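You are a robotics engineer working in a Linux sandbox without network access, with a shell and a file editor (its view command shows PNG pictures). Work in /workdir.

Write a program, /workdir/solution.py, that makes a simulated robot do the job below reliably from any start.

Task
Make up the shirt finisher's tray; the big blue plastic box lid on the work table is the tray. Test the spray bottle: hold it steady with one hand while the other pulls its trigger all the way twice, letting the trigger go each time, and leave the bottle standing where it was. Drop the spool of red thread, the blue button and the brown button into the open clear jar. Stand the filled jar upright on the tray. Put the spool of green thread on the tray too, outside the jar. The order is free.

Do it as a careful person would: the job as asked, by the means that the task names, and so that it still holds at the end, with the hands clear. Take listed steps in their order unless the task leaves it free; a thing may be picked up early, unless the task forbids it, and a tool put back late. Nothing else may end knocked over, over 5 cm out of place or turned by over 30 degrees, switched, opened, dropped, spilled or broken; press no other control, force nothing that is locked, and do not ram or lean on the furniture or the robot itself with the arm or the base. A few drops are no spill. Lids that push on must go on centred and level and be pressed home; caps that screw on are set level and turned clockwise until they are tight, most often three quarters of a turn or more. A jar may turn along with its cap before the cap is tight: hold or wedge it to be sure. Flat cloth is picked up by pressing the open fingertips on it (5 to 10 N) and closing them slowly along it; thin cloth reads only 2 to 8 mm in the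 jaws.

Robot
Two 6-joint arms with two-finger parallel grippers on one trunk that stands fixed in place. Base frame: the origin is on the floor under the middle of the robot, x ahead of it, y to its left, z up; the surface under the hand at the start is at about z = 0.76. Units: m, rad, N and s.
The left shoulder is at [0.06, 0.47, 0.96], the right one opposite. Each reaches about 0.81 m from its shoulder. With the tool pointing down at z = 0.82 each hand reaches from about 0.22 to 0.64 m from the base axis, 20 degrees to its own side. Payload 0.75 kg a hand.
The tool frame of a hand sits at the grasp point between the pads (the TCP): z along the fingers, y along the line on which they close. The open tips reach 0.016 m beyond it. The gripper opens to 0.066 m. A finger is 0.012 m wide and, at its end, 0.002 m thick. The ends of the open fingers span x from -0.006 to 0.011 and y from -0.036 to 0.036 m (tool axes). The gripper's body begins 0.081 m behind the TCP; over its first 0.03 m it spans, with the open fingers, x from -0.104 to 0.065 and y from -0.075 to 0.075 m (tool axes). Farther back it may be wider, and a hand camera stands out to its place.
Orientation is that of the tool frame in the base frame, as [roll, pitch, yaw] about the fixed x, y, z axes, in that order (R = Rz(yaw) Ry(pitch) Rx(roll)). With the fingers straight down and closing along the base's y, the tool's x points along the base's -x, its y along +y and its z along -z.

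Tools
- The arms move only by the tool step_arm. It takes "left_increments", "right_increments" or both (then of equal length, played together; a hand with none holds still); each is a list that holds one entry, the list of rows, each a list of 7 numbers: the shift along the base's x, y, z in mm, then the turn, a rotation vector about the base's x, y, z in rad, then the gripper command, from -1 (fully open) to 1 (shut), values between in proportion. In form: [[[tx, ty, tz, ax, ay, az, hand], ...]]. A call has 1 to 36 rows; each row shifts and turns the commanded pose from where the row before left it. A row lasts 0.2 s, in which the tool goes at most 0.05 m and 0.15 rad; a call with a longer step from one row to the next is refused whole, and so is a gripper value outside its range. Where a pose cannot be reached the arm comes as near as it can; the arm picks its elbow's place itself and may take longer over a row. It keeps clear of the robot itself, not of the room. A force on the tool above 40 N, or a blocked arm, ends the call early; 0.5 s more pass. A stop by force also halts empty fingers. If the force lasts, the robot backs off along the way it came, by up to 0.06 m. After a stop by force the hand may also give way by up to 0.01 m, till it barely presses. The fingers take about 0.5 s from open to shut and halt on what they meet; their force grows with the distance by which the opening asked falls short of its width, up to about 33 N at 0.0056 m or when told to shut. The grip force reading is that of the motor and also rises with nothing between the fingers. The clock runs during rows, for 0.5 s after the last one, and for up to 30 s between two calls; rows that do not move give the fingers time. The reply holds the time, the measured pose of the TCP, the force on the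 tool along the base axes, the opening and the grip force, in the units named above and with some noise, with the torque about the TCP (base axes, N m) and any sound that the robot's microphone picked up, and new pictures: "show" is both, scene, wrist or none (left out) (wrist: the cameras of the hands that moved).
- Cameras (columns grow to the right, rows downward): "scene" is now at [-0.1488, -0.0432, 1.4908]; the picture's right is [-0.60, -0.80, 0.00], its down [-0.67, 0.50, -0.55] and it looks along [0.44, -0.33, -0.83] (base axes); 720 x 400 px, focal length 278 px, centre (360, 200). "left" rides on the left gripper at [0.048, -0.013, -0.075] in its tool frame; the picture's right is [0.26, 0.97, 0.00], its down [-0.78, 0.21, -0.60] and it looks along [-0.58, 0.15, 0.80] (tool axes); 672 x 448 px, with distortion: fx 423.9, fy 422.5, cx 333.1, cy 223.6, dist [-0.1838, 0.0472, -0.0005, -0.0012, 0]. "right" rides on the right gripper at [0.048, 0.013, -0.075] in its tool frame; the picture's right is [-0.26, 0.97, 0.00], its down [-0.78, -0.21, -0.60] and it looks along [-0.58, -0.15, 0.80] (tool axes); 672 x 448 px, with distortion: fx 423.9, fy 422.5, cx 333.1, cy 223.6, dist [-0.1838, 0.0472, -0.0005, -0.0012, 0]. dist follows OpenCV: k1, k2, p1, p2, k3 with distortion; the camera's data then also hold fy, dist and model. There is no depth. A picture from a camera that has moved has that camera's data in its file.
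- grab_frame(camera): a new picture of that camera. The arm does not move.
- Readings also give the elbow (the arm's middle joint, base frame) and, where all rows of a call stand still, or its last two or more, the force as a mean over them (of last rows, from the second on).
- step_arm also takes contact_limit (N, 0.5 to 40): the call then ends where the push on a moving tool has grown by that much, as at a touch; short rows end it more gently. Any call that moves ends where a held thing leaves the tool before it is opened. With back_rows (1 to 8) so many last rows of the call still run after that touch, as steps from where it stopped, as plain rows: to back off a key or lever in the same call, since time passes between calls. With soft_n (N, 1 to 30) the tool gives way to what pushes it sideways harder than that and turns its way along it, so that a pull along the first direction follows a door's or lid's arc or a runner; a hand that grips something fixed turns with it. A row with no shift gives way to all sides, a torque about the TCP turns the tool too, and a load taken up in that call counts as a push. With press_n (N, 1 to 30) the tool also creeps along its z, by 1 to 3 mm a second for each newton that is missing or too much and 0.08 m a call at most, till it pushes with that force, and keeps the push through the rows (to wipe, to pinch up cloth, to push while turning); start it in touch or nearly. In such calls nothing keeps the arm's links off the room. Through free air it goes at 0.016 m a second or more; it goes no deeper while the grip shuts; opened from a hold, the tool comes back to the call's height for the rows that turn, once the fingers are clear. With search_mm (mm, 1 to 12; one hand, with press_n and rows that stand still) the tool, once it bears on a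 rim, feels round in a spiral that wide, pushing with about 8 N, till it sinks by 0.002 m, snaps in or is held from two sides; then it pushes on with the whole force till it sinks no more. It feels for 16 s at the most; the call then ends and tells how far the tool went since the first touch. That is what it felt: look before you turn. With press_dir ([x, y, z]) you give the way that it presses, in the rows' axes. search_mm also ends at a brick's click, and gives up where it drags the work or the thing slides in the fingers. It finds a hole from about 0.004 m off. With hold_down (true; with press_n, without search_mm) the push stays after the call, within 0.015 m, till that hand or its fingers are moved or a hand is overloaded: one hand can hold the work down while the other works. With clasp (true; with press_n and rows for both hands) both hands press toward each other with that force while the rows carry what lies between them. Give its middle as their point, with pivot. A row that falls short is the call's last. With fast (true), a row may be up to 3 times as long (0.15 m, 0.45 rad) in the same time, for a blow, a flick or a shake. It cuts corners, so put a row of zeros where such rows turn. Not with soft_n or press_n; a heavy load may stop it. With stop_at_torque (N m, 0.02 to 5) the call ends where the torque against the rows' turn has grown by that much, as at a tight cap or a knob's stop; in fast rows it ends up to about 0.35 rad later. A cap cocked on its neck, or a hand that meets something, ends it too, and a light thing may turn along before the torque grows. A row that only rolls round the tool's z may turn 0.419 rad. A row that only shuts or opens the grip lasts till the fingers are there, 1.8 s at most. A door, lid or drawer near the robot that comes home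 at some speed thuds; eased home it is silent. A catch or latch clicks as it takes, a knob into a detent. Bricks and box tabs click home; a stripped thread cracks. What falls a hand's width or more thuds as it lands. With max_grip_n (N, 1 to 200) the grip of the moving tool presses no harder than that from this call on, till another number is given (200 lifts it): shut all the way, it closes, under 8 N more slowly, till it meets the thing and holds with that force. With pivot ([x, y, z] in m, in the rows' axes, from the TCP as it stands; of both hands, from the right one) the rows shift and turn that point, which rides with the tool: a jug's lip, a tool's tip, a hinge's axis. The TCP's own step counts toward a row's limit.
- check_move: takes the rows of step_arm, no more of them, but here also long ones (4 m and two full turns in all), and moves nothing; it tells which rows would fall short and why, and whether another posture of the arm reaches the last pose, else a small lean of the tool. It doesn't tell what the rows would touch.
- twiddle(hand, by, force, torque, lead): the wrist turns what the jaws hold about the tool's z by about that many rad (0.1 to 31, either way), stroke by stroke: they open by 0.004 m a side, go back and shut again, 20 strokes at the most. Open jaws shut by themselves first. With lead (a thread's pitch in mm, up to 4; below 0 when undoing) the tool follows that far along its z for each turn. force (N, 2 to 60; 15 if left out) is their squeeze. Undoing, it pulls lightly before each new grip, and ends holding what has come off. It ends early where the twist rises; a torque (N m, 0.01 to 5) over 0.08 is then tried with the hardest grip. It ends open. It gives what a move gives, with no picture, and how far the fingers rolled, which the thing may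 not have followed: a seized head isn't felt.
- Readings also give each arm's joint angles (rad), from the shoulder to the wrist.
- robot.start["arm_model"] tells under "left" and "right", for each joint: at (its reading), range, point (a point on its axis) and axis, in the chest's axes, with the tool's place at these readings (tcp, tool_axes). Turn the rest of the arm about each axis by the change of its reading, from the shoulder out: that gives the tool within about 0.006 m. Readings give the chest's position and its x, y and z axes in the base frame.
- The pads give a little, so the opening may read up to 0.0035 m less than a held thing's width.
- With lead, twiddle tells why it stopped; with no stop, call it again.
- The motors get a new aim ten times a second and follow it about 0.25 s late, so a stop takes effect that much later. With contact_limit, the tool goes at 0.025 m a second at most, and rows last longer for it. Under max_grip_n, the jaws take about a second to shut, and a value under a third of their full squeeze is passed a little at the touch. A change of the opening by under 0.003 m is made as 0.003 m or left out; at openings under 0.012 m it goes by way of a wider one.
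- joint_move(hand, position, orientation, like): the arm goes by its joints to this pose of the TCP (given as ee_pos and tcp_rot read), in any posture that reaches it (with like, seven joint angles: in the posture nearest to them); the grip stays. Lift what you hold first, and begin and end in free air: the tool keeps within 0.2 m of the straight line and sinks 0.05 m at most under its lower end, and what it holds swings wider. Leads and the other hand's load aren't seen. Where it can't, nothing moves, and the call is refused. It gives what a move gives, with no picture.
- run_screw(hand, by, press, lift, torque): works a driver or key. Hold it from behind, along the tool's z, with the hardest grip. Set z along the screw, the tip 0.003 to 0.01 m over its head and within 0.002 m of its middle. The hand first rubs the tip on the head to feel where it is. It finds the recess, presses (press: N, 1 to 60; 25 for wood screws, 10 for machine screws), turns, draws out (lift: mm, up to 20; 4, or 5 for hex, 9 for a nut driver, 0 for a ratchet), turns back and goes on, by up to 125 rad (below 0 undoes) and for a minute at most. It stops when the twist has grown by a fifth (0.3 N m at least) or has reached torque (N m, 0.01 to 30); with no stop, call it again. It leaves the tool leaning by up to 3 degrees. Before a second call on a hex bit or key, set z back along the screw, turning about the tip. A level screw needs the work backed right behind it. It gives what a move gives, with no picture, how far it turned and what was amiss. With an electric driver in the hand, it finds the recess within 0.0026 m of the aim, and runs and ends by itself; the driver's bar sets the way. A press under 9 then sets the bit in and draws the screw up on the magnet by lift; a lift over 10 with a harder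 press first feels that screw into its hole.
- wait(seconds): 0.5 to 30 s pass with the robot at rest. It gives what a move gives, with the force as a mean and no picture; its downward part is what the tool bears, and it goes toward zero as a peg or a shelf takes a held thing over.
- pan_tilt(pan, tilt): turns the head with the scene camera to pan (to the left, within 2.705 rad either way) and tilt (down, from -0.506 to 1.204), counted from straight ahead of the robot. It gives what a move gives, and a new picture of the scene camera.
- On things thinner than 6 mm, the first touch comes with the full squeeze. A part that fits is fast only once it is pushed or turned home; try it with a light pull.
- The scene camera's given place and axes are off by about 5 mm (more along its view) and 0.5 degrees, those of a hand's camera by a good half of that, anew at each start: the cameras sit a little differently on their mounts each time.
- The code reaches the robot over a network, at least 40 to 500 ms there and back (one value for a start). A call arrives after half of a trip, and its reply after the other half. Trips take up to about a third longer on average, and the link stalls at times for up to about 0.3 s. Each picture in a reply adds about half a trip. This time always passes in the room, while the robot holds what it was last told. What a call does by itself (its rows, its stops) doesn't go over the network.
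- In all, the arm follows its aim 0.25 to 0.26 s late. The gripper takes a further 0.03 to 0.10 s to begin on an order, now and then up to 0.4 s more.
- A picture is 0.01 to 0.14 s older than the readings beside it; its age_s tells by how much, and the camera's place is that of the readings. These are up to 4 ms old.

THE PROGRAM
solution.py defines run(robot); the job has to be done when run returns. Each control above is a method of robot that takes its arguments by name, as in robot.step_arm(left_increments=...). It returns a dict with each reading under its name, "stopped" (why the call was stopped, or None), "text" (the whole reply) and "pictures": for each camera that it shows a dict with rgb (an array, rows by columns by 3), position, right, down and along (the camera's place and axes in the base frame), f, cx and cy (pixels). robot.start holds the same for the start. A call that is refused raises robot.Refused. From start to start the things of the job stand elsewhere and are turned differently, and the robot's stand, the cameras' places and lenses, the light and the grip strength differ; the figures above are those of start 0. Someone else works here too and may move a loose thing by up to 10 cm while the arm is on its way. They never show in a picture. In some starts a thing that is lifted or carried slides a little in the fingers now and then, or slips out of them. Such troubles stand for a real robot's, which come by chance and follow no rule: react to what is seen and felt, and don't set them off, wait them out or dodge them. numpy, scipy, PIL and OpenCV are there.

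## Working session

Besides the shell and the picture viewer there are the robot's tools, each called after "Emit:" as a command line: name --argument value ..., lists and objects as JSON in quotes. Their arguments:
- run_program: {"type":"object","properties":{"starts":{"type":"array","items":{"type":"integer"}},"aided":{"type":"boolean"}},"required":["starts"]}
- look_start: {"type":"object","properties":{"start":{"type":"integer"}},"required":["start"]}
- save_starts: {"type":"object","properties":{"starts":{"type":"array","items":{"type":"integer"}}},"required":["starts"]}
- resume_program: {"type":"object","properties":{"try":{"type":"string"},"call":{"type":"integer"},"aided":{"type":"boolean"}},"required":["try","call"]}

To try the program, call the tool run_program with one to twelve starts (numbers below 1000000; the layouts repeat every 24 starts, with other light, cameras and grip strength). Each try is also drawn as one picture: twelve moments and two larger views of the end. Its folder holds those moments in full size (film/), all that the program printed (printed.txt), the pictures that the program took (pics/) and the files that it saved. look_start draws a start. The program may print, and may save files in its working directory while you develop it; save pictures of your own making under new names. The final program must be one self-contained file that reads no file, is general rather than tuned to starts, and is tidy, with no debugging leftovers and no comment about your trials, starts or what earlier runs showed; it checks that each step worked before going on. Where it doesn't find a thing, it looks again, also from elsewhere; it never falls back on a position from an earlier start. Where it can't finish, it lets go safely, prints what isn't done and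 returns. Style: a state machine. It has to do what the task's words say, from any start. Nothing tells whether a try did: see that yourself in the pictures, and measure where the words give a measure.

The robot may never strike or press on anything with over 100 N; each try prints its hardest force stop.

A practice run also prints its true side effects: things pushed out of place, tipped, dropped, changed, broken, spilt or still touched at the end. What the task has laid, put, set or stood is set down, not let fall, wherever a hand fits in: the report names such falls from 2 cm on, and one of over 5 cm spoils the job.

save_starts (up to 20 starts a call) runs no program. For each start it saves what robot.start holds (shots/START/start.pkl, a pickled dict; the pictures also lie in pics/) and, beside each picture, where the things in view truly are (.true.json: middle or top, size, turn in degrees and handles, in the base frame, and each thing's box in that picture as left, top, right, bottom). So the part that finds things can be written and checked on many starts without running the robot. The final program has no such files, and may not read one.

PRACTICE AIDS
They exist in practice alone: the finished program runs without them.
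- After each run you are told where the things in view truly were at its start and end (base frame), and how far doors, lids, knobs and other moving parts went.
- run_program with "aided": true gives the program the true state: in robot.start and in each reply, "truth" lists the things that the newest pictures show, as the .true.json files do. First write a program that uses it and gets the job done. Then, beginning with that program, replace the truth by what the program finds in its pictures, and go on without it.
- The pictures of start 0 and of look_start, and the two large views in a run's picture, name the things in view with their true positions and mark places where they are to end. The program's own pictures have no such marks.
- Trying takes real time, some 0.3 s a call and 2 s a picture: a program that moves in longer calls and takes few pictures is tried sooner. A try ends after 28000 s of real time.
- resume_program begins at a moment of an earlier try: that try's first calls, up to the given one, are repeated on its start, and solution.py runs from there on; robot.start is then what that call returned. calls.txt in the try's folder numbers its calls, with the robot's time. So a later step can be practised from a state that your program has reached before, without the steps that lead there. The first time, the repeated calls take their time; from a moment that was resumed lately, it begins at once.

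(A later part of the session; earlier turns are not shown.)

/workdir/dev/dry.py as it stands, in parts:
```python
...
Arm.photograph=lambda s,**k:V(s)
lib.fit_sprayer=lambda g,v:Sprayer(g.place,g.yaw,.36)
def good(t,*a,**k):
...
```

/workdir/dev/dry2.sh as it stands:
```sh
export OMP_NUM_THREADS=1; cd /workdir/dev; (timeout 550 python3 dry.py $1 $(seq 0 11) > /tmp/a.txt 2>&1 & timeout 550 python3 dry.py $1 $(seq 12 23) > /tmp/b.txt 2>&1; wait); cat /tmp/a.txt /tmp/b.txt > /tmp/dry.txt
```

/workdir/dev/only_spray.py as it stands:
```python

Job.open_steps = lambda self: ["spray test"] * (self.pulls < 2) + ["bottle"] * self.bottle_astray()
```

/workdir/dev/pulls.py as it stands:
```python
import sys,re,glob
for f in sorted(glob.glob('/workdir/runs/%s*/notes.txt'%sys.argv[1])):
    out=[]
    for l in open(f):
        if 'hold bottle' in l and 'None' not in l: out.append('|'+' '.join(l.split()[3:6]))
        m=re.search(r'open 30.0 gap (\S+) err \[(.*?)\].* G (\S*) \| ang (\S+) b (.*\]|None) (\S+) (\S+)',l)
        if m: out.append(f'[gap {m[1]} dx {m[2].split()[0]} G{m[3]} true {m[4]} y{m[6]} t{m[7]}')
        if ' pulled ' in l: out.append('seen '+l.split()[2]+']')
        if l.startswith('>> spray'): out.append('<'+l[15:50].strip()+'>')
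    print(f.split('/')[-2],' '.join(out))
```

```bash
cd /workdir/dev; sed -i 's/Sprayer(g.place,g.yaw,.36)/Sprayer(g.place,g.yaw,pull=.36)/' dry.py; sh dry2.sh - ; grep -c "<" /tmp/dry.txt; grep "<" /tmp/dry.txt | cut -c1-400; awk '{print $1,$(NF-3),$(NF-2),$(NF-1),$NF}' /tmp/dry.txt | tr '\n' ';'
```

```text
24
0 None  blu:r-90/-40 bro:r-75/-16 red:r120/-32 jar:r-15/-32 gre:r-180/-8 bot:l-105/85 [pinch r 98 el0 cam-1 [ 0.2  0.5  2.  -1.6 -1.6  0.7]] <The job is done.> top [45, 45] [-0.07  0.09] [-0.08 -0.09] t406 cpu2
1 None  blu:r135/0 bro:r-30/-8 red:r165/-16 jar:r150/-24 gre:r-30/0 bot:l-120/85 [pinch r 98 el-0 cam-1 [ 0.3  0.5  1.9 -1.5 -1.5  0.7]] <The job is done.> top [45, 45] [-0.06 -0.03] [-0.03 -0.14] t368 cpu2
2 None  blu:r15/0 bro:r15/-8 red:r135/-32 jar:r165/16 gre:r-165/0 bot:l-120/85 [pinch r 98 el-0 cam-1 [ 0.3  0.5  1.9 -1.5 -1.5  0.7]] <The job is done.> top [45, 45] [-0.07  0.03] [-0.08 -0.09] t352 cpu2
3 None  blu:r-180/0 bro:r-30/-24 red:r105/-16 jar:r30/-24 gre:r105/-8 bot:l-120/85 [pinch r 98 el-0 cam-1 [ 0.3  0.5  1.9 -1.5 -1.5  0.7]] <The job is done.> top [45, 45] [-0.06  0.03] [-0.08 -0.09] t382 cpu2
4 None  blu:r-45/0 bro:r-105/0 red:r60/0 jar:r-30/-24 gre:r135/-24 bot:l-120/75 [pinch r 98 el-0 cam-1 [ 0.3  0.5  1.9 -1.5 -1.5  0.7]] <The job is done.> top [45, 45] [-0.07  0.09] [-0.08 -0.03] t364 cpu2
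5 None  blu:r-30/32 bro:r-90/-16 red:r135/-16 jar:r-45/-16 gre:r165/-24 bot:l-105/85 [pinch r 98 el0 cam-1 [ 0.2  0.5  2.  -1.6 -1.6  0.7]] <The job is done.> top [45, 45] [-0.07  0.03] [-0.08 -0.09] t405 cpu2
6 None  blu:r120/0 bro:r-75/-32 red:r90/-16 jar:r-30/-32 gre:r135/0 bot:l-120/85 [pinch r 98 el-0 cam-1 [ 0.3  0.5  1.9 -1.5 -1.5  0.7]] <The job is done.> top [45, 45] [-0.06  0.09] [-0.09 -0.08] t393 cpu2
7 None  blu:r150/0 bro:r75/-8 red:r165/-16 jar:r-30/-24 gre:r15/0 bot:l-120/85 [pinch r 98 el-0 cam-1 [ 0.3  0.5  1.9 -1.5 -1.5  0.7]] <The job is done.> top [45, 45] [-0.06  0.03] [-0.08 -0.09] t385 cpu2
8 None  blu:r90/0 bro:r-15/-8 red:r150/0 jar:r0/-32 gre:r105/0 bot:l-120/85 [pinch r 98 el-0 cam-1 [ 0.3  0.5  1.9 -1.5 -1.5  0.7]] <The job is done.> top [45, 45] [-0.07  0.08] [-0.08 -0.03] t389 cpu2
9 None  blu:r-75/-32 bro:r-45/0 red:r-30/0 jar:r120/-24 gre:r-180/-40 bot:l-120/85 [pinch r 98 el-0 cam-1 [ 0.3  0.5  1.9 -1.5 -1.5  0.7]] <The job is done.> top [45, 45] [-0.07 -0.03] [ 0.03 -0.09] t442 cpu2
10 None  blu:r-45/-8 bro:r-60/-16 red:r165/-32 jar:r-15/-16 gre:r90/-8 bot:l-105/85 [pinch r 98 el0 cam-1 [ 0.2  0.5  2.  -1.6 -1.6  0.7]] <The job is done.> top [45, 45] [-0.06  0.03] [-0.08 -0.09] t376 cpu2
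11 None  blu:r135/-8 bro:r150/-32 red:r60/0 jar:r-15/-32 gre:r-165/-16 bot:l-90/75 [pinch r 98 el-0 cam+1 [ 0.1  0.6  1.8 -1.6 -1.6 -2.4]] <The job is done.> top [45, 45] [-0.07  0.09] [-0.08 -0.09] t396 cpu2
12 None  blu:r-60/-16 bro:r-30/0 red:r-60/-32 jar:r30/-24 gre:r-15/40 bot:l-120/85 [pinch r 98 el-0 cam-1 [ 0.3  0.5  1.9 -1.5 -1.5  0.7]] <The job is done.> top [45, 45] [-0.07  0.03] [-0.08 -0.09] t361 cpu2
13 None  blu:r120/-16 bro:r120/0 red:r-165/0 jar:r45/16 gre:r120/0 bot:l-120/85 [pinch r 98 el-0 cam-1 [ 0.3  0.5  1.9 -1.5 -1.5  0.7]] <The job is done.> top [45, 45] [-0.06  0.03] [-0.08 -0.09] t376 cpu2
14 None  blu:r105/0 bro:r75/0 red:r120/-8 jar:r45/16 gre:r-180/-32 bot:l-120/85 [pinch r 98 el-0 cam-1 [ 0.3  0.5  1.9 -1.5 -1.5  0.7]] <The job is done.> top [45, 45] [-0.06  0.03] [-0.08 -0.09] t367 cpu2
15 None  blu:r165/0 bro:r120/0 red:r150/-16 jar:r165/16 gre:r-165/-16 bot:l-120/85 [pinch r 98 el-0 cam-1 [ 0.3  0.5  1.9 -1.5 -1.5  0.7]] <The job is done.> top [45, 45] [-0.07  0.03] [-0.08 -0.09] t380 cpu2
16 None  blu:r-75/-32 bro:r105/-16 red:r120/-24 jar:r165/16 gre:r-180/-16 bot:l-120/85 [pinch r 98 el-0 cam-1 [ 0.3  0.5  1.9 -1.5 -1.5  0.7]] <The job is done.> top [45, 45] [-0.07  0.03] [-0.08 -0.09] t361 cpu2
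17 None  blu:r0/-24 bro:r0/-8 red:r165/0 jar:r75/-24 gre:r150/0 bot:l-120/85 [pinch r 98 el-0 cam-1 [ 0.3  0.5  1.9 -1.5 -1.5  0.7]] <The job is done.> top [45, 45] [-0.06 -0.03] [-0.03 -0.14] t358 cpu2
18 None  blu:r135/-24 bro:r60/0 red:r165/-8 jar:r-60/-24 gre:r165/-32 bot:l-120/85 [pinch r 98 el-0 cam-1 [ 0.3  0.5  1.9 -1.5 -1.5  0.7]] <The job is done.> top [45, 45] [-0.07  0.03] [-0.08 -0.09] t390 cpu2
19 None  blu:r-90/-16 bro:r-120/-32 red:r-90/8 jar:r90/0 gre:r135/-24 NONE bot:l-90/75 NONE bot:l--90/75 NONE bot:l--90/75 bot:l-90/75 bot:r28/-8 bot:l-90/75 [pinch r 98 el-0 cam+1 [-0.1  0.4  2.1  1.3  1.7  0.6]] bot:r28/-8 <The job is done.> top [45, 45] [-0.07  0.09] [-0.08 -0.09] t456 cpu3
20 None  blu:r135/0 bro:r60/0 red:r135/-16 jar:r30/-24 gre:r30/0 bot:l-120/85 [pinch r 98 el-0 cam-1 [ 0.3  0.5  1.9 -1.5 -1.5  0.7]] <The job is done.> top [45, 45] [-0.07  0.03] [-0.08 -0.09] t395 cpu2
21 None  blu:r90/0 bro:r30/-8 red:r120/-8 jar:r-30/-24 gre:r-180/-32 bot:l-120/85 [pinch r 98 el-0 cam-1 [ 0.3  0.5  1.9 -1.5 -1.5  0.7]] <The job is done.> top [45, 45] [-0.06  0.03] [-0.08 -0.09] t382 cpu2
22 None  blu:r-75/-32 bro:r-15/0 red:r135/-8 jar:r15/-16 gre:r15/0 bot:l-105/85 [pinch r 98 el0 cam-1 [ 0.2  0.5  2.  -1.6 -1.6  0.7]] <The job is done.> top [45, 45] [-0.06  0.03] [-0.08 -0.09] t387 cpu2
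23 None  blu:r165/0 bro:r-60/-16 red:r120/-16 jar:r30/-16 gre:r120/0 bot:l-105/85 [pinch r 98 el0 cam-1 [ 0.2  0.5  2.  -1.6 -1.6  0.7]] <The job is done.> top [45, 45] [-0.06  0.03] [-0.08 -0.09] t391 cpu2
0 [-0.08 -0.09] t406 cpu2;1 [-0.03 -0.14] t368 cpu2;2 [-0.08 -0.09] t352 cpu2;3 [-0.08 -0.09] t382 cpu2;4 [-0.08 -0.03] t364 cpu2;5 [-0.08 -0.09] t405 cpu2;6 [-0.09 -0.08] t393 cpu2;7 [-0.08 -0.09] t385 cpu2;8 [-0.08 -0.03] t389 cpu2;9 0.03 -0.09] t442 cpu2;10 [-0.08 -0.09] t376 cpu2;11 [-0.08 -0.09] t396 cpu2;12 [-0.08 -0.09] t361 cpu2;13 [-0.08 -0.09] t376 cpu2;14 [-0.08 -0.09] t367 cpu2;15 [-0.08 -0.09] t380 cpu2;16 [-0.08 -0.09] t361 cpu2;17 [-0.03 -0.14] t358 cpu2;18 [-0.08 -0.09] t390 cpu2;19 [-0.08 -0.09] t456 cpu3;20 [-0.08 -0.09] t395 cpu2;21 [-0.08 -0.09] t382 cpu2;22 [-0.08 -0.09] t387 cpu2;23 [-0.08 -0.09] t391 cpu2;
```

Emit:
run_program --starts '[18,20,21,22,23,15,10]' --aided true

```text
start 18: the program ran to its end; ended at 680 s after 336 calls; force stops 0; side effects: none; picture: runs/017_start18/film.png
truly, at the start (base frame, m): spray bottle middle [0.41, -0.06, 0.86], turned 180.0 degrees; spray trigger middle [0.375, -0.079, 0.967], turned to -0.0 degrees (shut 0.0, open 20.0); thread spool middle [0.242, -0.106, 0.781], turned -14.0 degrees; pin jar middle [0.376, -0.164, 0.826], turned -5.0 degrees; button middle [0.307, -0.181, 0.762], turned 170.0 degrees; button middle [0.337, -0.324, 0.762], turned -107.0 degrees; box lid middle [0.6, -0.14, 0.772], turned -90.0 degrees; thread spool middle [0.397, 0.01, 0.781], turned 62.0 degrees; spray head middle [0.398, -0.064, 0.892], turned 180.0 degrees; cloth offcut middle [0.249, 0.147, 0.761], its own corners [[0.234, 0.176, 0.76], [0.227, 0.093, 0.76], [0.269, 0.107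, 0.761], [0.264, 0.207, 0.761]], 100% lying open; folded white shirt middle [0.417, 0.289, 0.795], its own corners (two of the hem, then the upper outer ends) [[0.585, 0.317, 0.792], [0.581, 0.262, 0.793], [0.52, 0.307, 0.791], [0.516, 0.264, 0.796]], the middle of its top edge [0.607, 0.287, 0.789], 26% lying open; stiff black shirt middle [0.445, 0.278, 0.766], turned -89.0 degrees; tag string middle [0.541, 0.247, 0.802]; stiff black shirt middle [0.458, 0.31, 0.779], turned -87.0 degrees; hang tag middle [0.516, 0.304, 0.803], its own corners [[0.55, 0.269, 0.8], [0.528, 0.351, 0.8], [0.483, 0.339, 0.803], [0.505, 0.257, 0.803]], 100% lying open
truly, at the end (base frame, m): spray bottle middle [0.412, -0.074, 0.86], turned -166.0 degrees; spray trigger middle [0.383, -0.101, 0.967], turned to -0.0 degrees (shut 0.0, open 20.0); thread spool middle [0.532, -0.119, 0.804], turned -174.0 degrees; pin jar middle [0.536, -0.114, 0.845], turned -81.0 degrees; button middle [0.548, -0.097, 0.785], turned -158.0 degrees; button middle [0.555, -0.12, 0.785], turned -159.0 degrees; box lid middle [0.6, -0.14, 0.772], turned -90.0 degrees; thread spool middle [0.519, -0.226, 0.801], turned 63.0 degrees; iron heat dial middle [0.307, 0.507, 0.853], turned to 0.0 degrees (shut 0.0, open 270.0); iron middle [0.3, 0.505, 0.867], turned -166.0 degrees; folded white shirt middle [0.417, 0.289, 0.795], its own corners (two of the hem, then the upper outer ends) [[0.585, 0.317, 0.792], [0.581, 0.262, 0.793], [0.52, 0.307, 0.791], [0.516, 0.264, 0.796]], the middle of its top edge [0.607, 0.287, 0.789], 26% lying open; stiff black shirt middle [0.458, 0.31, 0.779], turned -87.0 degrees; hang tag middle [0.516, 0.304, 0.803], its own corners [[0.55, 0.269, 0.8], [0.528, 0.351, 0.8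], [0.483, 0.339, 0.803], [0.505, 0.257, 0.803]], 100% lying open; stiff black shirt middle [0.445, 0.278, 0.766], turned -89.0 degrees
truly, parts that move: spray trigger turns from 0 (shut) to 20 (open) degrees: -0 at the start, -0 to 20 on the way, -0 at the end; iron heat dial turns from 0 (shut) to 270 (open) degrees: 0 at the start, 0 to 0 on the way, 0 at the end
green spool: the right hand touched something on its way
green spool: the right hand touched something on its way
The job is done.
cpu 62

start 20: the program ran to its end; ended at 626 s after 300 calls; force stops 0; side effects: none; picture: runs/017_start20/film.png
truly, at the start (base frame, m): spray bottle middle [0.41, -0.06, 0.86], turned -180.0 degrees; spray trigger middle [0.375, -0.079, 0.967], turned to -0.0 degrees (shut 0.0, open 20.0); thread spool middle [0.305, -0.082, 0.781], turned -179.0 degrees; pin jar middle [0.394, -0.261, 0.826], turned 140.0 degrees; button middle [0.254, -0.057, 0.762], turned -40.0 degrees; button middle [0.267, -0.278, 0.762], turned 49.0 degrees; box lid middle [0.6, -0.14, 0.772], turned -90.0 degrees; thread spool middle [0.28, 0.032, 0.781], turned -166.0 degrees; spray head middle [0.398, -0.064, 0.892], turned 180.0 degrees; cloth offcut middle [0.249, 0.147, 0.761], its own corners [[0.234, 0.176, 0.76], [0.227, 0.093, 0.76], [0.269, 0.107, 0.761], [0.264, 0.207, 0.761]], 100% lying open; folded white shirt middle [0.417, 0.29, 0.795], its own corners (two of the hem, then the upper outer ends) [[0.584, 0.317, 0.792], [0.581, 0.262, 0.793], [0.52, 0.307, 0.791], [0.516, 0.264, 0.796]], the middle of its top edge [0.606, 0.287, 0.789], 26% lying open; stiff black shirt middle [0.445, 0.278, 0.766], turned -89.0 degrees; stiff black shirt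 middle [0.458, 0.31, 0.779], turned -87.0 degrees
truly, at the end (base frame, m): spray bottle middle [0.414, -0.067, 0.86], turned -170.0 degrees; spray trigger middle [0.382, -0.092, 0.967], turned to -0.0 degrees (shut 0.0, open 20.0); thread spool middle [0.528, -0.102, 0.811], turned -18.0 degrees; pin jar middle [0.54, -0.112, 0.845], turned 19.0 degrees; button middle [0.544, -0.106, 0.785], turned 165.0 degrees; box lid middle [0.6, -0.14, 0.772], turned -90.0 degrees; thread spool middle [0.523, -0.221, 0.801], turned -167.0 degrees; iron heat dial middle [0.307, 0.507, 0.853], turned to 0.0 degrees (shut 0.0, open 270.0); iron middle [0.3, 0.505, 0.867], turned -166.0 degrees; folded white shirt middle [0.417, 0.29, 0.795], its own corners (two of the hem, then the upper outer ends) [[0.584, 0.317, 0.792], [0.581, 0.262, 0.793], [0.52, 0.307, 0.791], [0.516, 0.264, 0.796]], the middle of its top edge [0.606, 0.287, 0.789], 26% lying open; stiff black shirt middle [0.458, 0.31, 0.779], turned -87.0 degrees; hang tag middle [0.516, 0.304, 0.803], its own corners [[0.55, 0.269, 0.8], [0.528, 0.351, 0.8], [0.483, 0.339, 0.803], [0.505, 0.257, 0.803]], 100% lying open
truly, parts that move: spray trigger turns from 0 (shut) to 20 (open) degrees: -0 at the start, -0 to 20 on the way, -0 at the end; iron heat dial turns from 0 (shut) to 270 (open) degrees: 0 at the start, 0 to 0 on the way, 0 at the end
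The job is done.
cpu 59

start 21: the program ran to its end; ended at 735 s after 322 calls; force stops 0; side effects: none; picture: runs/017_start21/film.png
truly, at the start (base frame, m): spray bottle middle [0.41, -0.06, 0.86], turned 180.0 degrees; spray trigger middle [0.375, -0.079, 0.967], turned to -0.0 degrees (shut 0.0, open 20.0); thread spool middle [0.282, -0.077, 0.781], turned -179.0 degrees; pin jar middle [0.388, -0.17, 0.826], turned -66.0 degrees; button middle [0.29, -0.255, 0.762], turned 159.0 degrees; button middle [0.318, -0.372, 0.762], turned 43.0 degrees; box lid middle [0.6, -0.14, 0.772], turned -90.0 degrees; thread spool middle [0.38, 0.025, 0.781], turned 66.0 degrees; spray head middle [0.398, -0.064, 0.892], turned 180.0 degrees; iron middle [0.3, 0.505, 0.867], turned -166.0 degrees; folded white shirt middle [0.417, 0.289, 0.795], its own corners (two of the hem, then the upper outer ends) [[0.585, 0.317, 0.792], [0.581, 0.262, 0.793], [0.52, 0.307, 0.791], [0.516, 0.264, 0.796]], the middle of its top edge [0.607, 0.287, 0.789], 26% lying open; stiff black shirt middle [0.458, 0.31, 0.779], turned -87.0 degrees; hang tag middle [0.516, 0.304, 0.803], its own corners [[0.55, 0.269, 0.8], [0.528, 0.351, 0.8], [0.483, 0.339, 0.803], [0.505, 0.257, 0.803]], 100% lying open
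truly, at the end (base frame, m): spray bottle middle [0.41, -0.071, 0.86], turned -168.0 degrees; spray trigger middle [0.379, -0.097, 0.967], turned to -0.0 degrees (shut 0.0, open 20.0); thread spool middle [0.536, -0.116, 0.809], turned -55.0 degrees; pin jar middle [0.539, -0.11, 0.845], turned -141.0 degrees; button middle [0.557, -0.116, 0.785], turned 113.0 degrees; button middle [0.535, -0.108, 0.785], turned -6.0 degrees; box lid middle [0.6, -0.14, 0.772], turned -90.0 degrees; thread spool middle [0.525, -0.226, 0.801], turned 51.0 degrees; iron middle [0.3, 0.505, 0.867], turned -166.0 degrees; folded white shirt middle [0.417, 0.289, 0.795], its own corners (two of the hem, then the upper outer ends) [[0.585, 0.317, 0.792], [0.581, 0.262, 0.793], [0.52, 0.307, 0.791], [0.516, 0.264, 0.796]], the middle of its top edge [0.607, 0.287, 0.789], 26% lying open; stiff black shirt middle [0.458, 0.31, 0.779], turned -87.0 degrees; hang tag middle [0.516, 0.304, 0.803], its own corners [[0.55, 0.269, 0.8], [0.528, 0.351, 0.8], [0.483, 0.339, 0.803], [0.505, 0.257, 0.803]], 100% lying open; stiff black shirt middle [0.445, 0.278, 0.766], turned -89.0 degrees
truly, parts that move: spray trigger turns from 0 (shut) to 20 (open) degrees: -0 at the start, -0 to 20 on the way, -0 at the end; iron heat dial turns from 0 (shut) to 270 (open) degrees: 0 at the start, 0 to 0 on the way, 0 at the end
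The job is done.
cpu 62

start 22: the program ran to its end; ended at 746 s after 344 calls; force stops 0; side effects: none; picture: runs/017_start22/film.png
truly, at the start (base frame, m): spray bottle middle [0.41, -0.11, 0.86], turned -180.0 degrees; spray trigger middle [0.375, -0.129, 0.967], turned to -0.0 degrees (shut 0.0, open 20.0); thread spool middle [0.288, -0.13, 0.781], turned 54.0 degrees; pin jar middle [0.358, -0.253, 0.826], turned 175.0 degrees; button middle [0.274, -0.304, 0.762], turned 13.0 degrees; button middle [0.41, -0.357, 0.762], turned 96.0 degrees; box lid middle [0.6, -0.19, 0.772], turned -90.0 degrees; thread spool middle [0.26, -0.068, 0.781], turned -35.0 degrees; iron heat dial middle [0.307, 0.457, 0.853], turned to 0.0 degrees (shut 0.0, open 270.0); iron middle [0.3, 0.455, 0.867], turned -166.0 degrees; spray head middle [0.398, -0.114, 0.892], turned 180.0 degrees; folded white shirt middle [0.417, 0.24, 0.795], its own corners (two of the hem, then the upper outer ends) [[0.584, 0.267, 0.792], [0.581, 0.212, 0.793], [0.52, 0.257, 0.791], [0.516, 0.214, 0.796]], the middle of its top edge [0.606, 0.237, 0.789], 26% lying open; hang tag middle [0.516, 0.254, 0.803], its own corners [[0.55, 0.219, 0.8], [0.528, 0.301, 0.8], [0.483, 0.289, 0.803], [0.505, 0.207, 0.803]], 100% lying open; stiff black shirt middle [0.458, 0.26, 0.779], turned -87.0 degrees; tag string middle [0.541, 0.197, 0.802]
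truly, at the end (base frame, m): spray bottle middle [0.414, -0.111, 0.86], turned -178.0 degrees; spray trigger middle [0.379, -0.131, 0.967], turned to -0.0 degrees (shut 0.0, open 20.0); thread spool middle [0.54, -0.105, 0.798], turned -58.0 degrees; pin jar middle [0.537, -0.104, 0.845], turned 67.0 degrees; button middle [0.534, -0.084, 0.788], turned 159.0 degrees; button middle [0.522, -0.091, 0.785], turned 50.0 degrees; box lid middle [0.6, -0.19, 0.772], turned -90.0 degrees; thread spool middle [0.523, -0.218, 0.801], turned -20.0 degrees; iron heat dial middle [0.307, 0.457, 0.853], turned to 0.0 degrees (shut 0.0, open 270.0); iron middle [0.3, 0.455, 0.867], turned -166.0 degrees; spray head middle [0.402, -0.116, 0.892], turned -178.0 degrees; folded white shirt middle [0.417, 0.24, 0.795], its own corners (two of the hem, then the upper outer ends) [[0.584, 0.267, 0.792], [0.581, 0.212, 0.793], [0.52, 0.257, 0.791], [0.516, 0.214, 0.796]], the middle of its top edge [0.606, 0.237, 0.789], 26% lying open
truly, parts that move: spray trigger turns from 0 (shut) to 20 (open) degrees: -0 at the start, -0 to 20 on the way, -0 at the end; iron heat dial turns from 0 (shut) to 270 (open) degrees: 0 at the start, 0 to 0 on the way, 0 at the end
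blue button: it is no longer where it was
The job is done.
cpu 56

start 23: the program ran to its end; ended at 850 s after 360 calls; force stops 0; side effects: none; picture: runs/017_start23/film.png
truly, at the start (base frame, m): spray bottle middle [0.41, -0.11, 0.86], turned -180.0 degrees; spray trigger middle [0.375, -0.129, 0.967], turned to -0.0 degrees (shut 0.0, open 20.0); thread spool middle [0.259, -0.024, 0.781], turned -145.0 degrees; pin jar middle [0.377, -0.282, 0.826], turned -90.0 degrees; button middle [0.298, -0.177, 0.762], turned 120.0 degrees; button middle [0.298, -0.375, 0.762], turned 83.0 degrees; box lid middle [0.6, -0.19, 0.772], turned -90.0 degrees; thread spool middle [0.311, -0.079, 0.781], turned 102.0 degrees; spray head middle [0.398, -0.114, 0.892], turned 180.0 degrees; iron heat dial middle [0.307, 0.457, 0.853], turned to 0.0 degrees (shut 0.0, open 270.0); iron middle [0.3, 0.455, 0.867], turned -166.0 degrees; folded white shirt middle [0.417, 0.24, 0.795], its own corners (two of the hem, then the upper outer ends) [[0.584, 0.267, 0.792], [0.581, 0.212, 0.793], [0.52, 0.257, 0.791], [0.516, 0.214, 0.796]], the middle of its top edge [0.606, 0.237, 0.789], 26% lying open; hang tag middle [0.516, 0.254, 0.803], its own corners [[0.55, 0.219, 0.8], [0.528, 0.301, 0.8], [0.483, 0.289, 0.803], [0.505, 0.207, 0.803]], 100% lying open; stiff black shirt middle [0.458, 0.26, 0.779], turned -87.0 degrees
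truly, at the end (base frame, m): spray bottle middle [0.408, -0.097, 0.86], turned -177.0 degrees; spray trigger middle [0.374, -0.118, 0.967], turned to -0.0 degrees (shut 0.0, open 20.0); thread spool middle [0.536, -0.157, 0.809], turned 61.0 degrees; pin jar middle [0.54, -0.162, 0.845], turned 150.0 degrees; button middle [0.546, -0.158, 0.785], turned -7.0 degrees; button middle [0.524, -0.158, 0.785], turned -178.0 degrees; box lid middle [0.6, -0.19, 0.772], turned -90.0 degrees; thread spool middle [0.526, -0.279, 0.801], turned -63.0 degrees; iron heat dial middle [0.307, 0.457, 0.853], turned to 0.0 degrees (shut 0.0, open 270.0); iron middle [0.3, 0.455, 0.867], turned -166.0 degrees; spray head middle [0.397, -0.102, 0.892], turned -177.0 degrees; folded white shirt middle [0.417, 0.24, 0.795], its own corners (two of the hem, then the upper outer ends) [[0.584, 0.267, 0.792], [0.581, 0.212, 0.793], [0.52, 0.257, 0.791], [0.516, 0.214, 0.796]], the middle of its top edge [0.606, 0.237, 0.789], 26% lying open
truly, parts that move: spray trigger turns from 0 (shut) to 20 (open) degrees: -0 at the start, -0 to 20 on the way, -0 at the end; iron heat dial turns from 0 (shut) to 270 (open) degrees: 0 at the start, 0 to 0 on the way, 0 at the end
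spray test: the trigger is not where it should be
The job is done.
cpu 58

start 15: the program ran to its end; ended at 998 s after 439 calls; force stops 0; side effects: none; picture: runs/017_start15/film.png
truly, at the start (base frame, m): spray bottle middle [0.41, -0.06, 0.86], turned -180.0 degrees; spray trigger middle [0.375, -0.079, 0.967], turned to -0.0 degrees (shut 0.0, open 20.0); thread spool middle [0.311, -0.234, 0.781], turned 50.0 degrees; pin jar middle [0.4, -0.19, 0.826], turned -90.0 degrees; button middle [0.29, -0.117, 0.762], turned 142.0 degrees; button middle [0.244, -0.214, 0.762], turned 8.0 degrees; box lid middle [0.6, -0.14, 0.772], turned -90.0 degrees; thread spool middle [0.321, -0.005, 0.781], turned 169.0 degrees; spray head middle [0.398, -0.064, 0.892], turned 180.0 degrees; cloth offcut middle [0.249, 0.147, 0.761], its own corners [[0.234, 0.176, 0.76], [0.227, 0.093, 0.76], [0.269, 0.107, 0.761], [0.264, 0.207, 0.761]], 100% lying open; folded white shirt middle [0.417, 0.29, 0.795], its own corners (two of the hem, then the upper outer ends) [[0.584, 0.317, 0.792], [0.581, 0.262, 0.793], [0.52, 0.307, 0.791], [0.516, 0.264, 0.796]], the middle of its top edge [0.606, 0.287, 0.789], 26% lying open; stiff black shirt middle [0.445, 0.278, 0.766], turned -89.0 degrees; tag string middle [0.541, 0.247, 0.802]; stiff black shirt middle [0.458, 0.31, 0.779], turned -87.0 degrees
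truly, at the end (base frame, m): spray bottle middle [0.402, -0.069, 0.86], turned -171.0 degrees; spray trigger middle [0.37, -0.093, 0.967], turned to -0.0 degrees (shut 0.0, open 20.0); thread spool middle [0.535, -0.128, 0.808], turned -163.0 degrees; pin jar middle [0.537, -0.11, 0.845], turned -140.0 degrees; button middle [0.54, -0.12, 0.785], turned 104.0 degrees; button middle [0.525, -0.099, 0.785], turned 5.0 degrees; box lid middle [0.6, -0.14, 0.772], turned -90.0 degrees; thread spool middle [0.522, -0.225, 0.801], turned 139.0 degrees; iron heat dial middle [0.307, 0.507, 0.853], turned to 0.0 degrees (shut 0.0, open 270.0); iron middle [0.3, 0.505, 0.867], turned -166.0 degrees; folded white shirt middle [0.417, 0.29, 0.795], its own corners (two of the hem, then the upper outer ends) [[0.584, 0.317, 0.792], [0.581, 0.262, 0.793], [0.52, 0.307, 0.791], [0.516, 0.264, 0.796]], the middle of its top edge [0.606, 0.287, 0.789], 26% lying open; stiff black shirt middle [0.458, 0.31, 0.779], turned -87.0 degrees; hang tag middle [0.516, 0.304, 0.803], its own corners [[0.55, 0.269, 0.8], [0.528, 0.351, 0.8], [0.483, 0.339, 0.803], [0.505, 0.257, 0.803]], 100% lying open; stiff black shirt middle [0.445, 0.278, 0.766], turned -89.0 degrees
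truly, parts that move: spray trigger turns from 0 (shut) to 20 (open) degrees: -0 at the start, -0 to 20 on the way, -0 at the end; iron heat dial turns from 0 (shut) to 270 (open) degrees: 0 at the start, 0 to 0 on the way, 0 at the end
blue button: the right arm stopped in row 4 (right hand): the held thing left the tool; the commanded pose is 
spray test: the trigger went only 17 degrees
spray test: the trigger went only 17 degrees
The job is done.
cpu 65

start 10: the program ran to its end; ended at 760 s after 324 calls; force stops 0; side effects: none; picture: runs/017_start10/film.png
truly, at the start (base frame, m): spray bottle middle [0.41, -0.11, 0.86], turned 180.0 degrees; spray trigger middle [0.375, -0.129, 0.967], turned to -0.0 degrees (shut 0.0, open 20.0); thread spool middle [0.334, -0.026, 0.781], turned -34.0 degrees; pin jar middle [0.33, -0.241, 0.826], turned -128.0 degrees; button middle [0.315, -0.351, 0.762], turned 80.0 degrees; button middle [0.287, -0.327, 0.762], turned 1.0 degrees; box lid middle [0.6, -0.19, 0.772], turned -90.0 degrees; thread spool middle [0.392, -0.041, 0.781], turned -15.0 degrees; spray head middle [0.398, -0.114, 0.892], turned 180.0 degrees; iron heat dial middle [0.307, 0.457, 0.853], turned to 0.0 degrees (shut 0.0, open 270.0); iron middle [0.3, 0.455, 0.867], turned -166.0 degrees
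truly, at the end (base frame, m): spray bottle middle [0.414, -0.111, 0.86], turned -168.0 degrees; spray trigger middle [0.383, -0.137, 0.967], turned to -0.0 degrees (shut 0.0, open 20.0); thread spool middle [0.532, -0.1, 0.807], turned 136.0 degrees; pin jar middle [0.541, -0.106, 0.845], turned 153.0 degrees; button middle [0.566, -0.1, 0.794], turned -85.0 degrees; box lid middle [0.6, -0.19, 0.772], turned -90.0 degrees; thread spool middle [0.523, -0.275, 0.801], turned -16.0 degrees; iron heat dial middle [0.307, 0.457, 0.853], turned to 0.0 degrees (shut 0.0, open 270.0); iron middle [0.3, 0.455, 0.867], turned -166.0 degrees; spray head middle [0.404, -0.117, 0.892], turned -168.0 degrees; folded white shirt middle [0.417, 0.239, 0.795], its own corners (two of the hem, then the upper outer ends) [[0.585, 0.267, 0.792], [0.581, 0.212, 0.793], [0.52, 0.257, 0.791], [0.516, 0.214, 0.796]], the middle of its top edge [0.607, 0.237, 0.789], 26% lying open; stiff black shirt middle [0.458, 0.26, 0.779], turned -87.0 degrees
truly, parts that move: spray trigger turns from 0 (shut) to 20 (open) degrees: -0 at the start, -0 to 20 on the way, -0 at the end; iron heat dial turns from 0 (shut) to 270 (open) degrees: 0 at the start, 0 to 0 on the way, 0 at the end
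brown button: the fingers did not get hold of it (opening 0.026 m)
The job is done.
cpu 56
```

```bash
cd /workdir/dev; python3 pulls.py 017 | cut -c1-600; cd ..; for f in runs/017_*/notes.txt; do echo -n "$(dirname $f | cut -c6-) "; grep -A40 "hold bottle left" $f | grep -E " shut " | cut -d' ' -f3- | tr -s ' ' | tr '\n' '|'; echo; done | cut -c1-330
```

```text
017_start10 |left -105 85 [gap 49.3 dx -1.5 G33.2 true 20.0 y-174.0 t1 seen 21.2] [gap 48.2 dx -1.1 G27.7 true 20.0 y-169.0 t1 seen 21.9]
017_start15 |left -120 85 [gap 53.8 dx -0.3 G25.2 true 15.8 y-176.0 t2 seen 17.2] <the trigger went only 17 degrees> |left -120 85 [gap 53.4 dx 1.4 G23.0 true 15.8 y-174.0 t3 seen 16.9] <the trigger went only 17 degrees> |left -120 75 [gap 49.9 dx -1.7 G27.9 true 20.0 y-173.0 t0 seen 21.9] [gap 49.3 dx -1.5 G25.8 true 20.0 y-171.0 t1 seen 21.6]
017_start18 |left -120 85 [gap 48.7 dx -2.1 G30.4 true 20.0 y-171.0 t2 seen 22.2] [gap 47.7 dx -1.1 G26.9 true 20.0 y-168.0 t3 seen 22.0]
017_start20 |left -120 85 [gap 50.4 dx -3. G33.0 true 20.0 y-179.0 t1 seen 22.3] [gap 48.6 dx -3.5 G32.5 true 20.0 y-171.0 t2 seen 22.1]
017_start21 |left -120 85 [gap 50.3 dx -3.2 G30.6 true 20.0 y-178.0 t1 seen 22.1] [gap 49.0 dx -2.2 G30.2 true 20.0 y-172.0 t1 seen 22.4]
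017_start22 |left -105 85 [gap 50.6 dx -2.3 G32.4 true 20.0 y-179.0 t1 seen 22.0] [gap 50.6 dx -0.9 G32.9 true 20.0 y-178.0 t0 seen 22.1]
017_start23 |left -105 85 [gap 50.8 dx -2.2 G33.4 true 20.0 y-179.0 t0 seen 21.7] <the trigger is not where it should> |left -105 75 [gap 50.3 dx 2.2 G33.0 true 20.0 y-177.0 t0 seen 22.1]
017_start10 err [ 1.6 -1.3 1.8] F [-9.43 7.84 1.12] gap 0.0568|
017_start15 err [-1.8 0.5 -4.1] F [ 5.26 -4.91 -0.23] gap 0.0611|err [1. 0.3 1.6] F [-5.25 3.65 0.53] gap 0.0573|err [-0.3 -0.6 1.1] F [-3.24 3.01 -0.21] gap 0.0576|
017_start18 err [ 0.1 -1.1 0. ] F [-20.38 15.8 1.28] gap 0.0582|
017_start20 err [-0.4 0.8 -1.2] F [ 4.14 -2.63 -0.22] gap 0.0588|
017_start21 err [-0.1 -1.1 0.8] F [-10. 8.55 -0.07] gap 0.058|
017_start22 err [-0.2 1. -3.4] F [ 7.12 -7.5 -0.21] gap 0.0589|
017_start23 err [ 0.3 -0.3 -1.6] F [-9.59 9.51 1.01] gap 0.0582|err [-0.9 1.7 -4.5] F [ 0.73 -0.66 -0.04] gap 0.0594|
```

```bash
cd /workdir; grep -B12 -A3 "^>> " runs/017_start18/notes.txt | cut -c1-150 | head -50; echo; grep -B8 -A2 "^>> spray" runs/017_start23/notes.txt | cut -c1-170;  echo; grep -B10 -A2 "^>> brown" runs/017_start10/notes.txt | cut -c1-170
```

```text
166 at err [-1.   0.1 -1.6] F [7.1 4.4 2.7] gap 0.0659
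167 shut err [-2.4  0.1 -1.5] F [7.59 4.33 4.32] gap 0.046
169 inhand jar [ 1.9 -2.5  0. ] e0.85 c0.00 s1.00
169 inhand jar [ 1.9 -2.5 -0.1] e0.86 c0.00 s1.00
175 at err [ 3.6  3.5 -0.8] F [8.01 4.52 8.78] gap 0.046
182 confirm bottle r sh0.60 e1.35 c0.53 [-1.  -1.6]
182 confirm jar r sh0.97 e0.94 c0.00 [ 0.4 -4.5]
182 confirm green spool r sh0.46 e0.86 c0.44 [-1.   1.6]
184 confirm tray r sh0.48 e1.94 c0.60 [2.7 3.5]
184 hold green spool right 165 -32 [ 1.21  0.88  0.97 -0.58  1.28 -1.5 ] 2.13
189 confirm green spool r sh1.00 e1.46 c0.83 [ 2.1 -1. ]
191 STOPPED stopped in row 9 (right hand): the force on the tool changed by as much as was asked; the commanded pose now lies on the row's line, as fa
>> green spool: the right hand touched something on its way
201 confirm tray r sh0.34 e1.80 c0.56 [-3.9 -2.5]
201 confirm bottle r sh1.00 e1.76 c0.52 [1.6 1.2]
201 confirm jar r sh0.81 e1.11 c0.00 [-1.   0.2]
201 confirm green spool r sh1.00 e1.48 c0.77 [-0.4 -0.4]
201 hold green spool right 165 -32 [ 1.21  0.88  0.98 -0.58  1.28 -1.5 ] 2.01
205 confirm green spool r sh1.00 e1.48 c0.82 [0.4 0.9]
207 STOPPED stopped in row 4 (right hand): the force on the tool changed by as much as was asked; the commanded pose now lies on the row's line, as fa
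>> green spool: the right hand touched something on its way
214 confirm tray r sh0.51 e2.00 c0.54 [-1.4 -3.9]
214 confirm bottle r sh0.82 e1.41 c0.61 [-0.6 -1.2]
214 confirm jar r sh1.00 e1.01 c0.00 [ 0.4 -1.8]
--
311 pinch open 53.8 gap 55.4 err [-1.7 -2.7  1.8] rot [ 0.  0. -0.] F [-2.  9. -3.] G 8.6 | ang 10.3 b [0.415, -0.066, 0.862] -168.0 4
312 pinch open 59.9 gap 61.3 err [-1.3 -3.3  0.6] rot [ 0.  0. -1.] F [  9. -15.   7.] G 7.0 | ang 1.5 b [0.414, -0.067, 0.862] -167.0 5
313 pinch open 66.0 gap 65.9 err [-4.4 -3.5  0.4] rot [ 1.  0. -0.] F [ 13. -13.   4.] G 0.1 | ang -0.0 b [0.413, -0.068, 0.862] -168.0 4
317 pinch open 66.0 gap 65.9 err [ 0.  -0.1  0.1] rot [-0.  0. -0.] F [-5. 14. -5.] G 0.1 | ang -0.0 b [0.413, -0.068, 0.862] -168.0 4
318 pinch open 66.0 gap 65.9 err [ 1.2  0.1 -0.1] rot [-0. -1.  0.] F [  7. -15.   3.] G 0.1 | ang -0.0 b [0.413, -0.068, 0.862] -168.0 4
318 pulled 22.0 yaw 218 nod -2.2
332 confirm tray l sh0.43 e1.91 c0.79 [1.9 1.6]
332 confirm bottle l sh0.89 e1.07 c0.10 [ 7.  -9.4]
332 confirm jar l sh1.00 e0.99 c0.00 [-0.6  1.2]
332 confirm green spool l sh1.00 e1.70 c0.40 [-0.4 -2.9]
334 confirm bottle l sh1.00 e0.77 c0.25 [  0.6 -10. ]
334 seek bottle [416.6 -71.1 760. ] 222  e1.63 c0.25 s1.8
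>> The job is done.
>> cpu 62

263 pinch open 60.9 gap 62.6 err [-1.8  1.3 -0.8] rot [-0. -0. -1.] F [  3. -11.   5.] G 11.0 | ang 6.1 b [0.411, -0.112, 0.86] -179.0 0
264 pinch open 66.0 gap 66.0 err [-1.3  0.7 -0.7] rot [-0. -0. -1.] F [  6. -10.   2.] G 0.2 | ang 1.9 b [0.411, -0.111, 0.86] -179.0 0
267 pinch open 66.0 gap 66.0 err [ 0.8 -0.8 -0.4] rot [ 0.  0. -0.] F [ 8. -2.  1.] G 0.1 | ang -0.0 b [0.411, -0.111, 0.86] -179.0 0
268 pinch open 66.0 gap 66.0 err [ 0.8 -0.6 -0.1] rot [ 0. -0. -0.] F [  8. -11.   3.] G 0.0 | ang -0.0 b [0.409, -0.109, 0.862] -178.0 6
268 pulled 21.7 yaw 208 nod -0.7
269 inhand sprayer [-3.1 -0.5  1.7] e0.75 c0.46 s0.96
274 at err [-0.3  0.6  0.1] F [-7.5 -2.2  4.8] gap 0.066
275 inhand sprayer [-3.7 -0.5  1.7] e0.63 c0.52 s0.97
>> spray test: the trigger is not where it should be
295 confirm tray r sh0.47 e1.89 c0.65 [0.2 1.6]
295 confirm bottle r sh0.72 e1.42 c0.38 [-1.3 10. ]

78 confirm bottle r sh1.00 e1.53 c0.60 [-0.8  0.4]
78 confirm jar r sh0.97 e1.59 c0.00 [ 0.6 -0.2]
78 confirm green spool r sh1.00 e1.40 c0.59 [-0.8 -0.2]
78 confirm brown button r sh1.00 e1.79 c0.51 [0.2 0.6]
80 confirm red spool r sh1.00 e1.55 c0.49 [2.4 0. ]
80 hold brown button right -60 -16 [0.26 0.04 2.34 0.36 0.87 1.07] 3.43
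85 confirm brown button r sh1.00 e1.91 c0.17 [-0.8  0.1]
88 confirm brown button r sh1.00 e1.96 c0.44 [0.  0.1]
92 at err [1.6 1.3 1.2] F [ 3.08 -1.38 11.47] gap 0.0392
93 shut err [-0.6  0.6  1.2] F [ 1.47 -4.89 17.57] gap 0.0264
>> brown button: the fingers did not get hold of it (opening 0.026 m)
105 confirm tray r sh0.55 e2.28 c0.85 [-0.6  0.2]
105 confirm bottle r sh0.88 e1.48 c0.54 [-0.8 -0.2]
```

```bash
cd /workdir; grep -E "pinch open (5[16]|4[16]|30)|pulled|hold bottle left|inhand sprayer| shut " runs/017_start15/notes.txt | tail -42 | cut -c1-170; echo; sed -n '/^26[0-9] /p;/^27[0-9] /p' runs/017_start23/notes.txt | cut -c1-170
```

```text
132 shut err [-1.   0.7  1.1] F [-3.72 -4.65 13.38] gap 0.0211
162 shut err [ 0.4  0.1 -2.1] F [-0.35  1.09  4.83] gap 0.0224
191 shut err [-0.   1.4  0.2] F [1.11 0.27 4.97] gap 0.0467
220 shut err [ 1.6  0.5 -0.5] F [-1.52 -1.79  5.75] gap 0.0224
237 hold bottle left -120 85 [-0.46  1.02  0.9  -1.47  1.61  1.92] 3.11
253 shut err [-1.8  0.5 -4.1] F [ 5.26 -4.91 -0.23] gap 0.0611
258 inhand sprayer [ 0.4  0.1 -0.4] e1.30 c0.38 s0.98
262 inhand sprayer [ 0.5  0.1 -0.6] e1.20 c0.36 s0.98
271 pinch open 56.0 gap 59.2 err [-1.1 -1.   1.3] rot [ 0.  0. -2.] F [-9.  9.  2.] G 17.7 | ang 9.6 b [0.409, -0.06, 0.86] -179.0 1
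272 pinch open 51.0 gap 55.0 err [-0.3 -0.9  1.3] rot [ 0.  0. -2.] F [-9.  9.  3.] G 23.5 | ang 14.3 b [0.407, -0.061, 0.861] -177.0 2
273 pinch open 46.0 gap 55.0 err [-0.6 -2.1  1.8] rot [ 0.  0. -2.] F [-9.  8.  2.] G 22.3 | ang 14.6 b [0.407, -0.061, 0.861] -177.0 2
274 pinch open 41.0 gap 53.8 err [-0.3 -1.8  1.8] rot [ 0.  0. -2.] F [-5.  1.  6.] G 25.2 | ang 15.7 b [0.407, -0.061, 0.861] -176.0 2
275 pinch open 30.0 gap 53.8 err [-0.3 -1.8  1.8] rot [ 0.  0. -2.] F [-5.  0.  7.] G 25.2 | ang 15.8 b [0.407, -0.061, 0.861] -176.0 2
285 pulled 17.2 yaw 209 nod -2.2
299 hold bottle left -120 85 [-0.46  1.    0.94 -1.47  1.6   1.94] 3.34
316 shut err [1.  0.3 1.6] F [-5.25  3.65  0.53] gap 0.0573
321 inhand sprayer [3.  0.5 0.3] e1.38 c0.37 s1.00
325 inhand sprayer [2.9 0.5 0.3] e1.02 c0.42 s0.97
333 pinch open 56.0 gap 58.9 err [ 1.1 -1.6  1. ] rot [ 0.  0. -2.] F [-11.  11.  -0.] G 14.3 | ang 9.3 b [0.404, -0.063, 0.861] -176.0 1
334 pinch open 51.0 gap 55.0 err [ 1.  -2.1  0.6] rot [ 0.  0. -3.] F [-9.  8.  3.] G 22.7 | ang 13.8 b [0.403, -0.065, 0.861] -175.0 3
335 pinch open 46.0 gap 53.4 err [ 1.4 -2.   1.1] rot [ 0.  0. -3.] F [-10.   9.   3.] G 23.7 | ang 15.6 b [0.403, -0.066, 0.861] -174.0 3
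336 pinch open 41.0 gap 53.4 err [ 1.4 -2.   1.1] rot [ 0.  0. -3.] F [-10.   9.   2.] G 23.4 | ang 15.7 b [0.403, -0.066, 0.861] -174.0 3
337 pinch open 30.0 gap 53.4 err [ 1.4 -2.   1.1] rot [ 0.  0. -3.] F [-10.   9.   2.] G 23.0 | ang 15.8 b [0.403, -0.066, 0.861] -174.0 3
347 pulled 16.9 yaw 213 nod -3.3
361 hold bottle left -120 75 [-0.5   0.91  0.92 -1.31  1.53  1.82] 3.63
376 shut err [-0.3 -0.6  1.1] F [-3.24  3.01 -0.21] gap 0.0576
380 inhand sprayer [2.2 0.5 0. ] e1.50 c0.51 s0.99
383 inhand sprayer [1.6 0.4 0.6] e1.21 c0.42 s0.96
388 pinch open 56.0 gap 58.2 err [-1.3 -1.7  0.8] rot [-0.  0.  1.] F [-7. 16. -1.] G 11.9 | ang 9.7 b [0.4, -0.069, 0.86] -174.0 0
389 pinch open 51.0 gap 53.8 err [-0.4  0.4  0.1] rot [-0.  0.  0.] F [-6. 12. -1.] G 15.6 | ang 15.2 b [0.4, -0.07, 0.86] -174.0 0
390 pinch open 46.0 gap 49.9 err [-1.7  0.8  0.2] rot [0. 0. 0.] F [-7. 13. -4.] G 17.0 | ang 20.0 b [0.399, -0.07, 0.86] -173.0 0
391 pinch open 41.0 gap 49.9 err [-1.7  0.8  0.2] rot [0. 0. 0.] F [-7. 14. -3.] G 27.2 | ang 20.0 b [0.399, -0.07, 0.86] -173.0 0
392 pinch open 30.0 gap 49.9 err [-1.7  0.8  0.2] rot [0. 0. 0.] F [-7. 14. -3.] G 27.9 | ang 20.0 b [0.399, -0.07, 0.86] -173.0 0
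400 pulled 21.9 yaw 215 nod -0.5
401 inhand sprayer [1.9 0.4 0.3] e1.49 c0.51 s0.97
409 inhand sprayer [2.  0.5 0.7] e1.09 c0.40 s0.96
414 pinch open 56.0 gap 57.9 err [-1.2 -0.5  0.7] rot [0. 0. 1.] F [-6. 14.  0.] G 12.2 | ang 8.8 b [0.401, -0.069, 0.86] -173.0 0
415 pinch open 51.0 gap 53.8 err [-1.4 -0.4  0.1] rot [ 0. -0.  1.] F [-6. 12. -2.] G 14.6 | ang 14.4 b [0.401, -0.07, 0.86] -172.0 1
416 pinch open 46.0 gap 50.2 err [-1.5  1.1  0.1] rot [ 0. -0.  0.] F [-6. 11.  1.] G 17.3 | ang 19.3 b [0.4, -0.07, 0.86] -172.0 1
417 pinch open 41.0 gap 49.3 err [-1.5  1.6  0.1] rot [ 0. -0.  0.] F [-5.  8.  2.] G 26.4 | ang 20.0 b [0.4, -0.07, 0.86] -171.0 1
418 pinch open 30.0 gap 49.3 err [-1.5  1.6  0.1] rot [ 0. -0.  0.] F [-5.  8.  1.] G 25.8 | ang 20.0 b [0.4, -0.07, 0.86] -171.0 1
426 pulled 21.6 yaw 218 nod 0.2

260 pinch open 30.0 gap 50.8 err [-2.2  1.8  0.6] rot [-0. -0. -1.] F [-9. 10. -0.] G 33.4 | ang 20.0 b [0.41, -0.112, 0.86] -179.0 0
262 pinch open 55.9 gap 57.8 err [-1.6  0.4  0.1] rot [-0. -0. -1.] F [ 2. -6.  6.] G 16.9 | ang 12.0 b [0.411, -0.111, 0.86] -179.0 0
263 pinch open 60.9 gap 62.6 err [-1.8  1.3 -0.8] rot [-0. -0. -1.] F [  3. -11.   5.] G 11.0 | ang 6.1 b [0.411, -0.112, 0.86] -179.0 0
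264 pinch open 66.0 gap 66.0 err [-1.3  0.7 -0.7] rot [-0. -0. -1.] F [  6. -10.   2.] G 0.2 | ang 1.9 b [0.411, -0.111, 0.86] -179.0 0
267 pinch open 66.0 gap 66.0 err [ 0.8 -0.8 -0.4] rot [ 0.  0. -0.] F [ 8. -2.  1.] G 0.1 | ang -0.0 b [0.411, -0.111, 0.86] -179.0 0
268 pinch open 66.0 gap 66.0 err [ 0.8 -0.6 -0.1] rot [ 0. -0. -0.] F [  8. -11.   3.] G 0.0 | ang -0.0 b [0.409, -0.109, 0.862] -178.0 6
268 pulled 21.7 yaw 208 nod -0.7
269 inhand sprayer [-3.1 -0.5  1.7] e0.75 c0.46 s0.96
274 at err [-0.3  0.6  0.1] F [-7.5 -2.2  4.8] gap 0.066
275 inhand sprayer [-3.7 -0.5  1.7] e0.63 c0.52 s0.97
```

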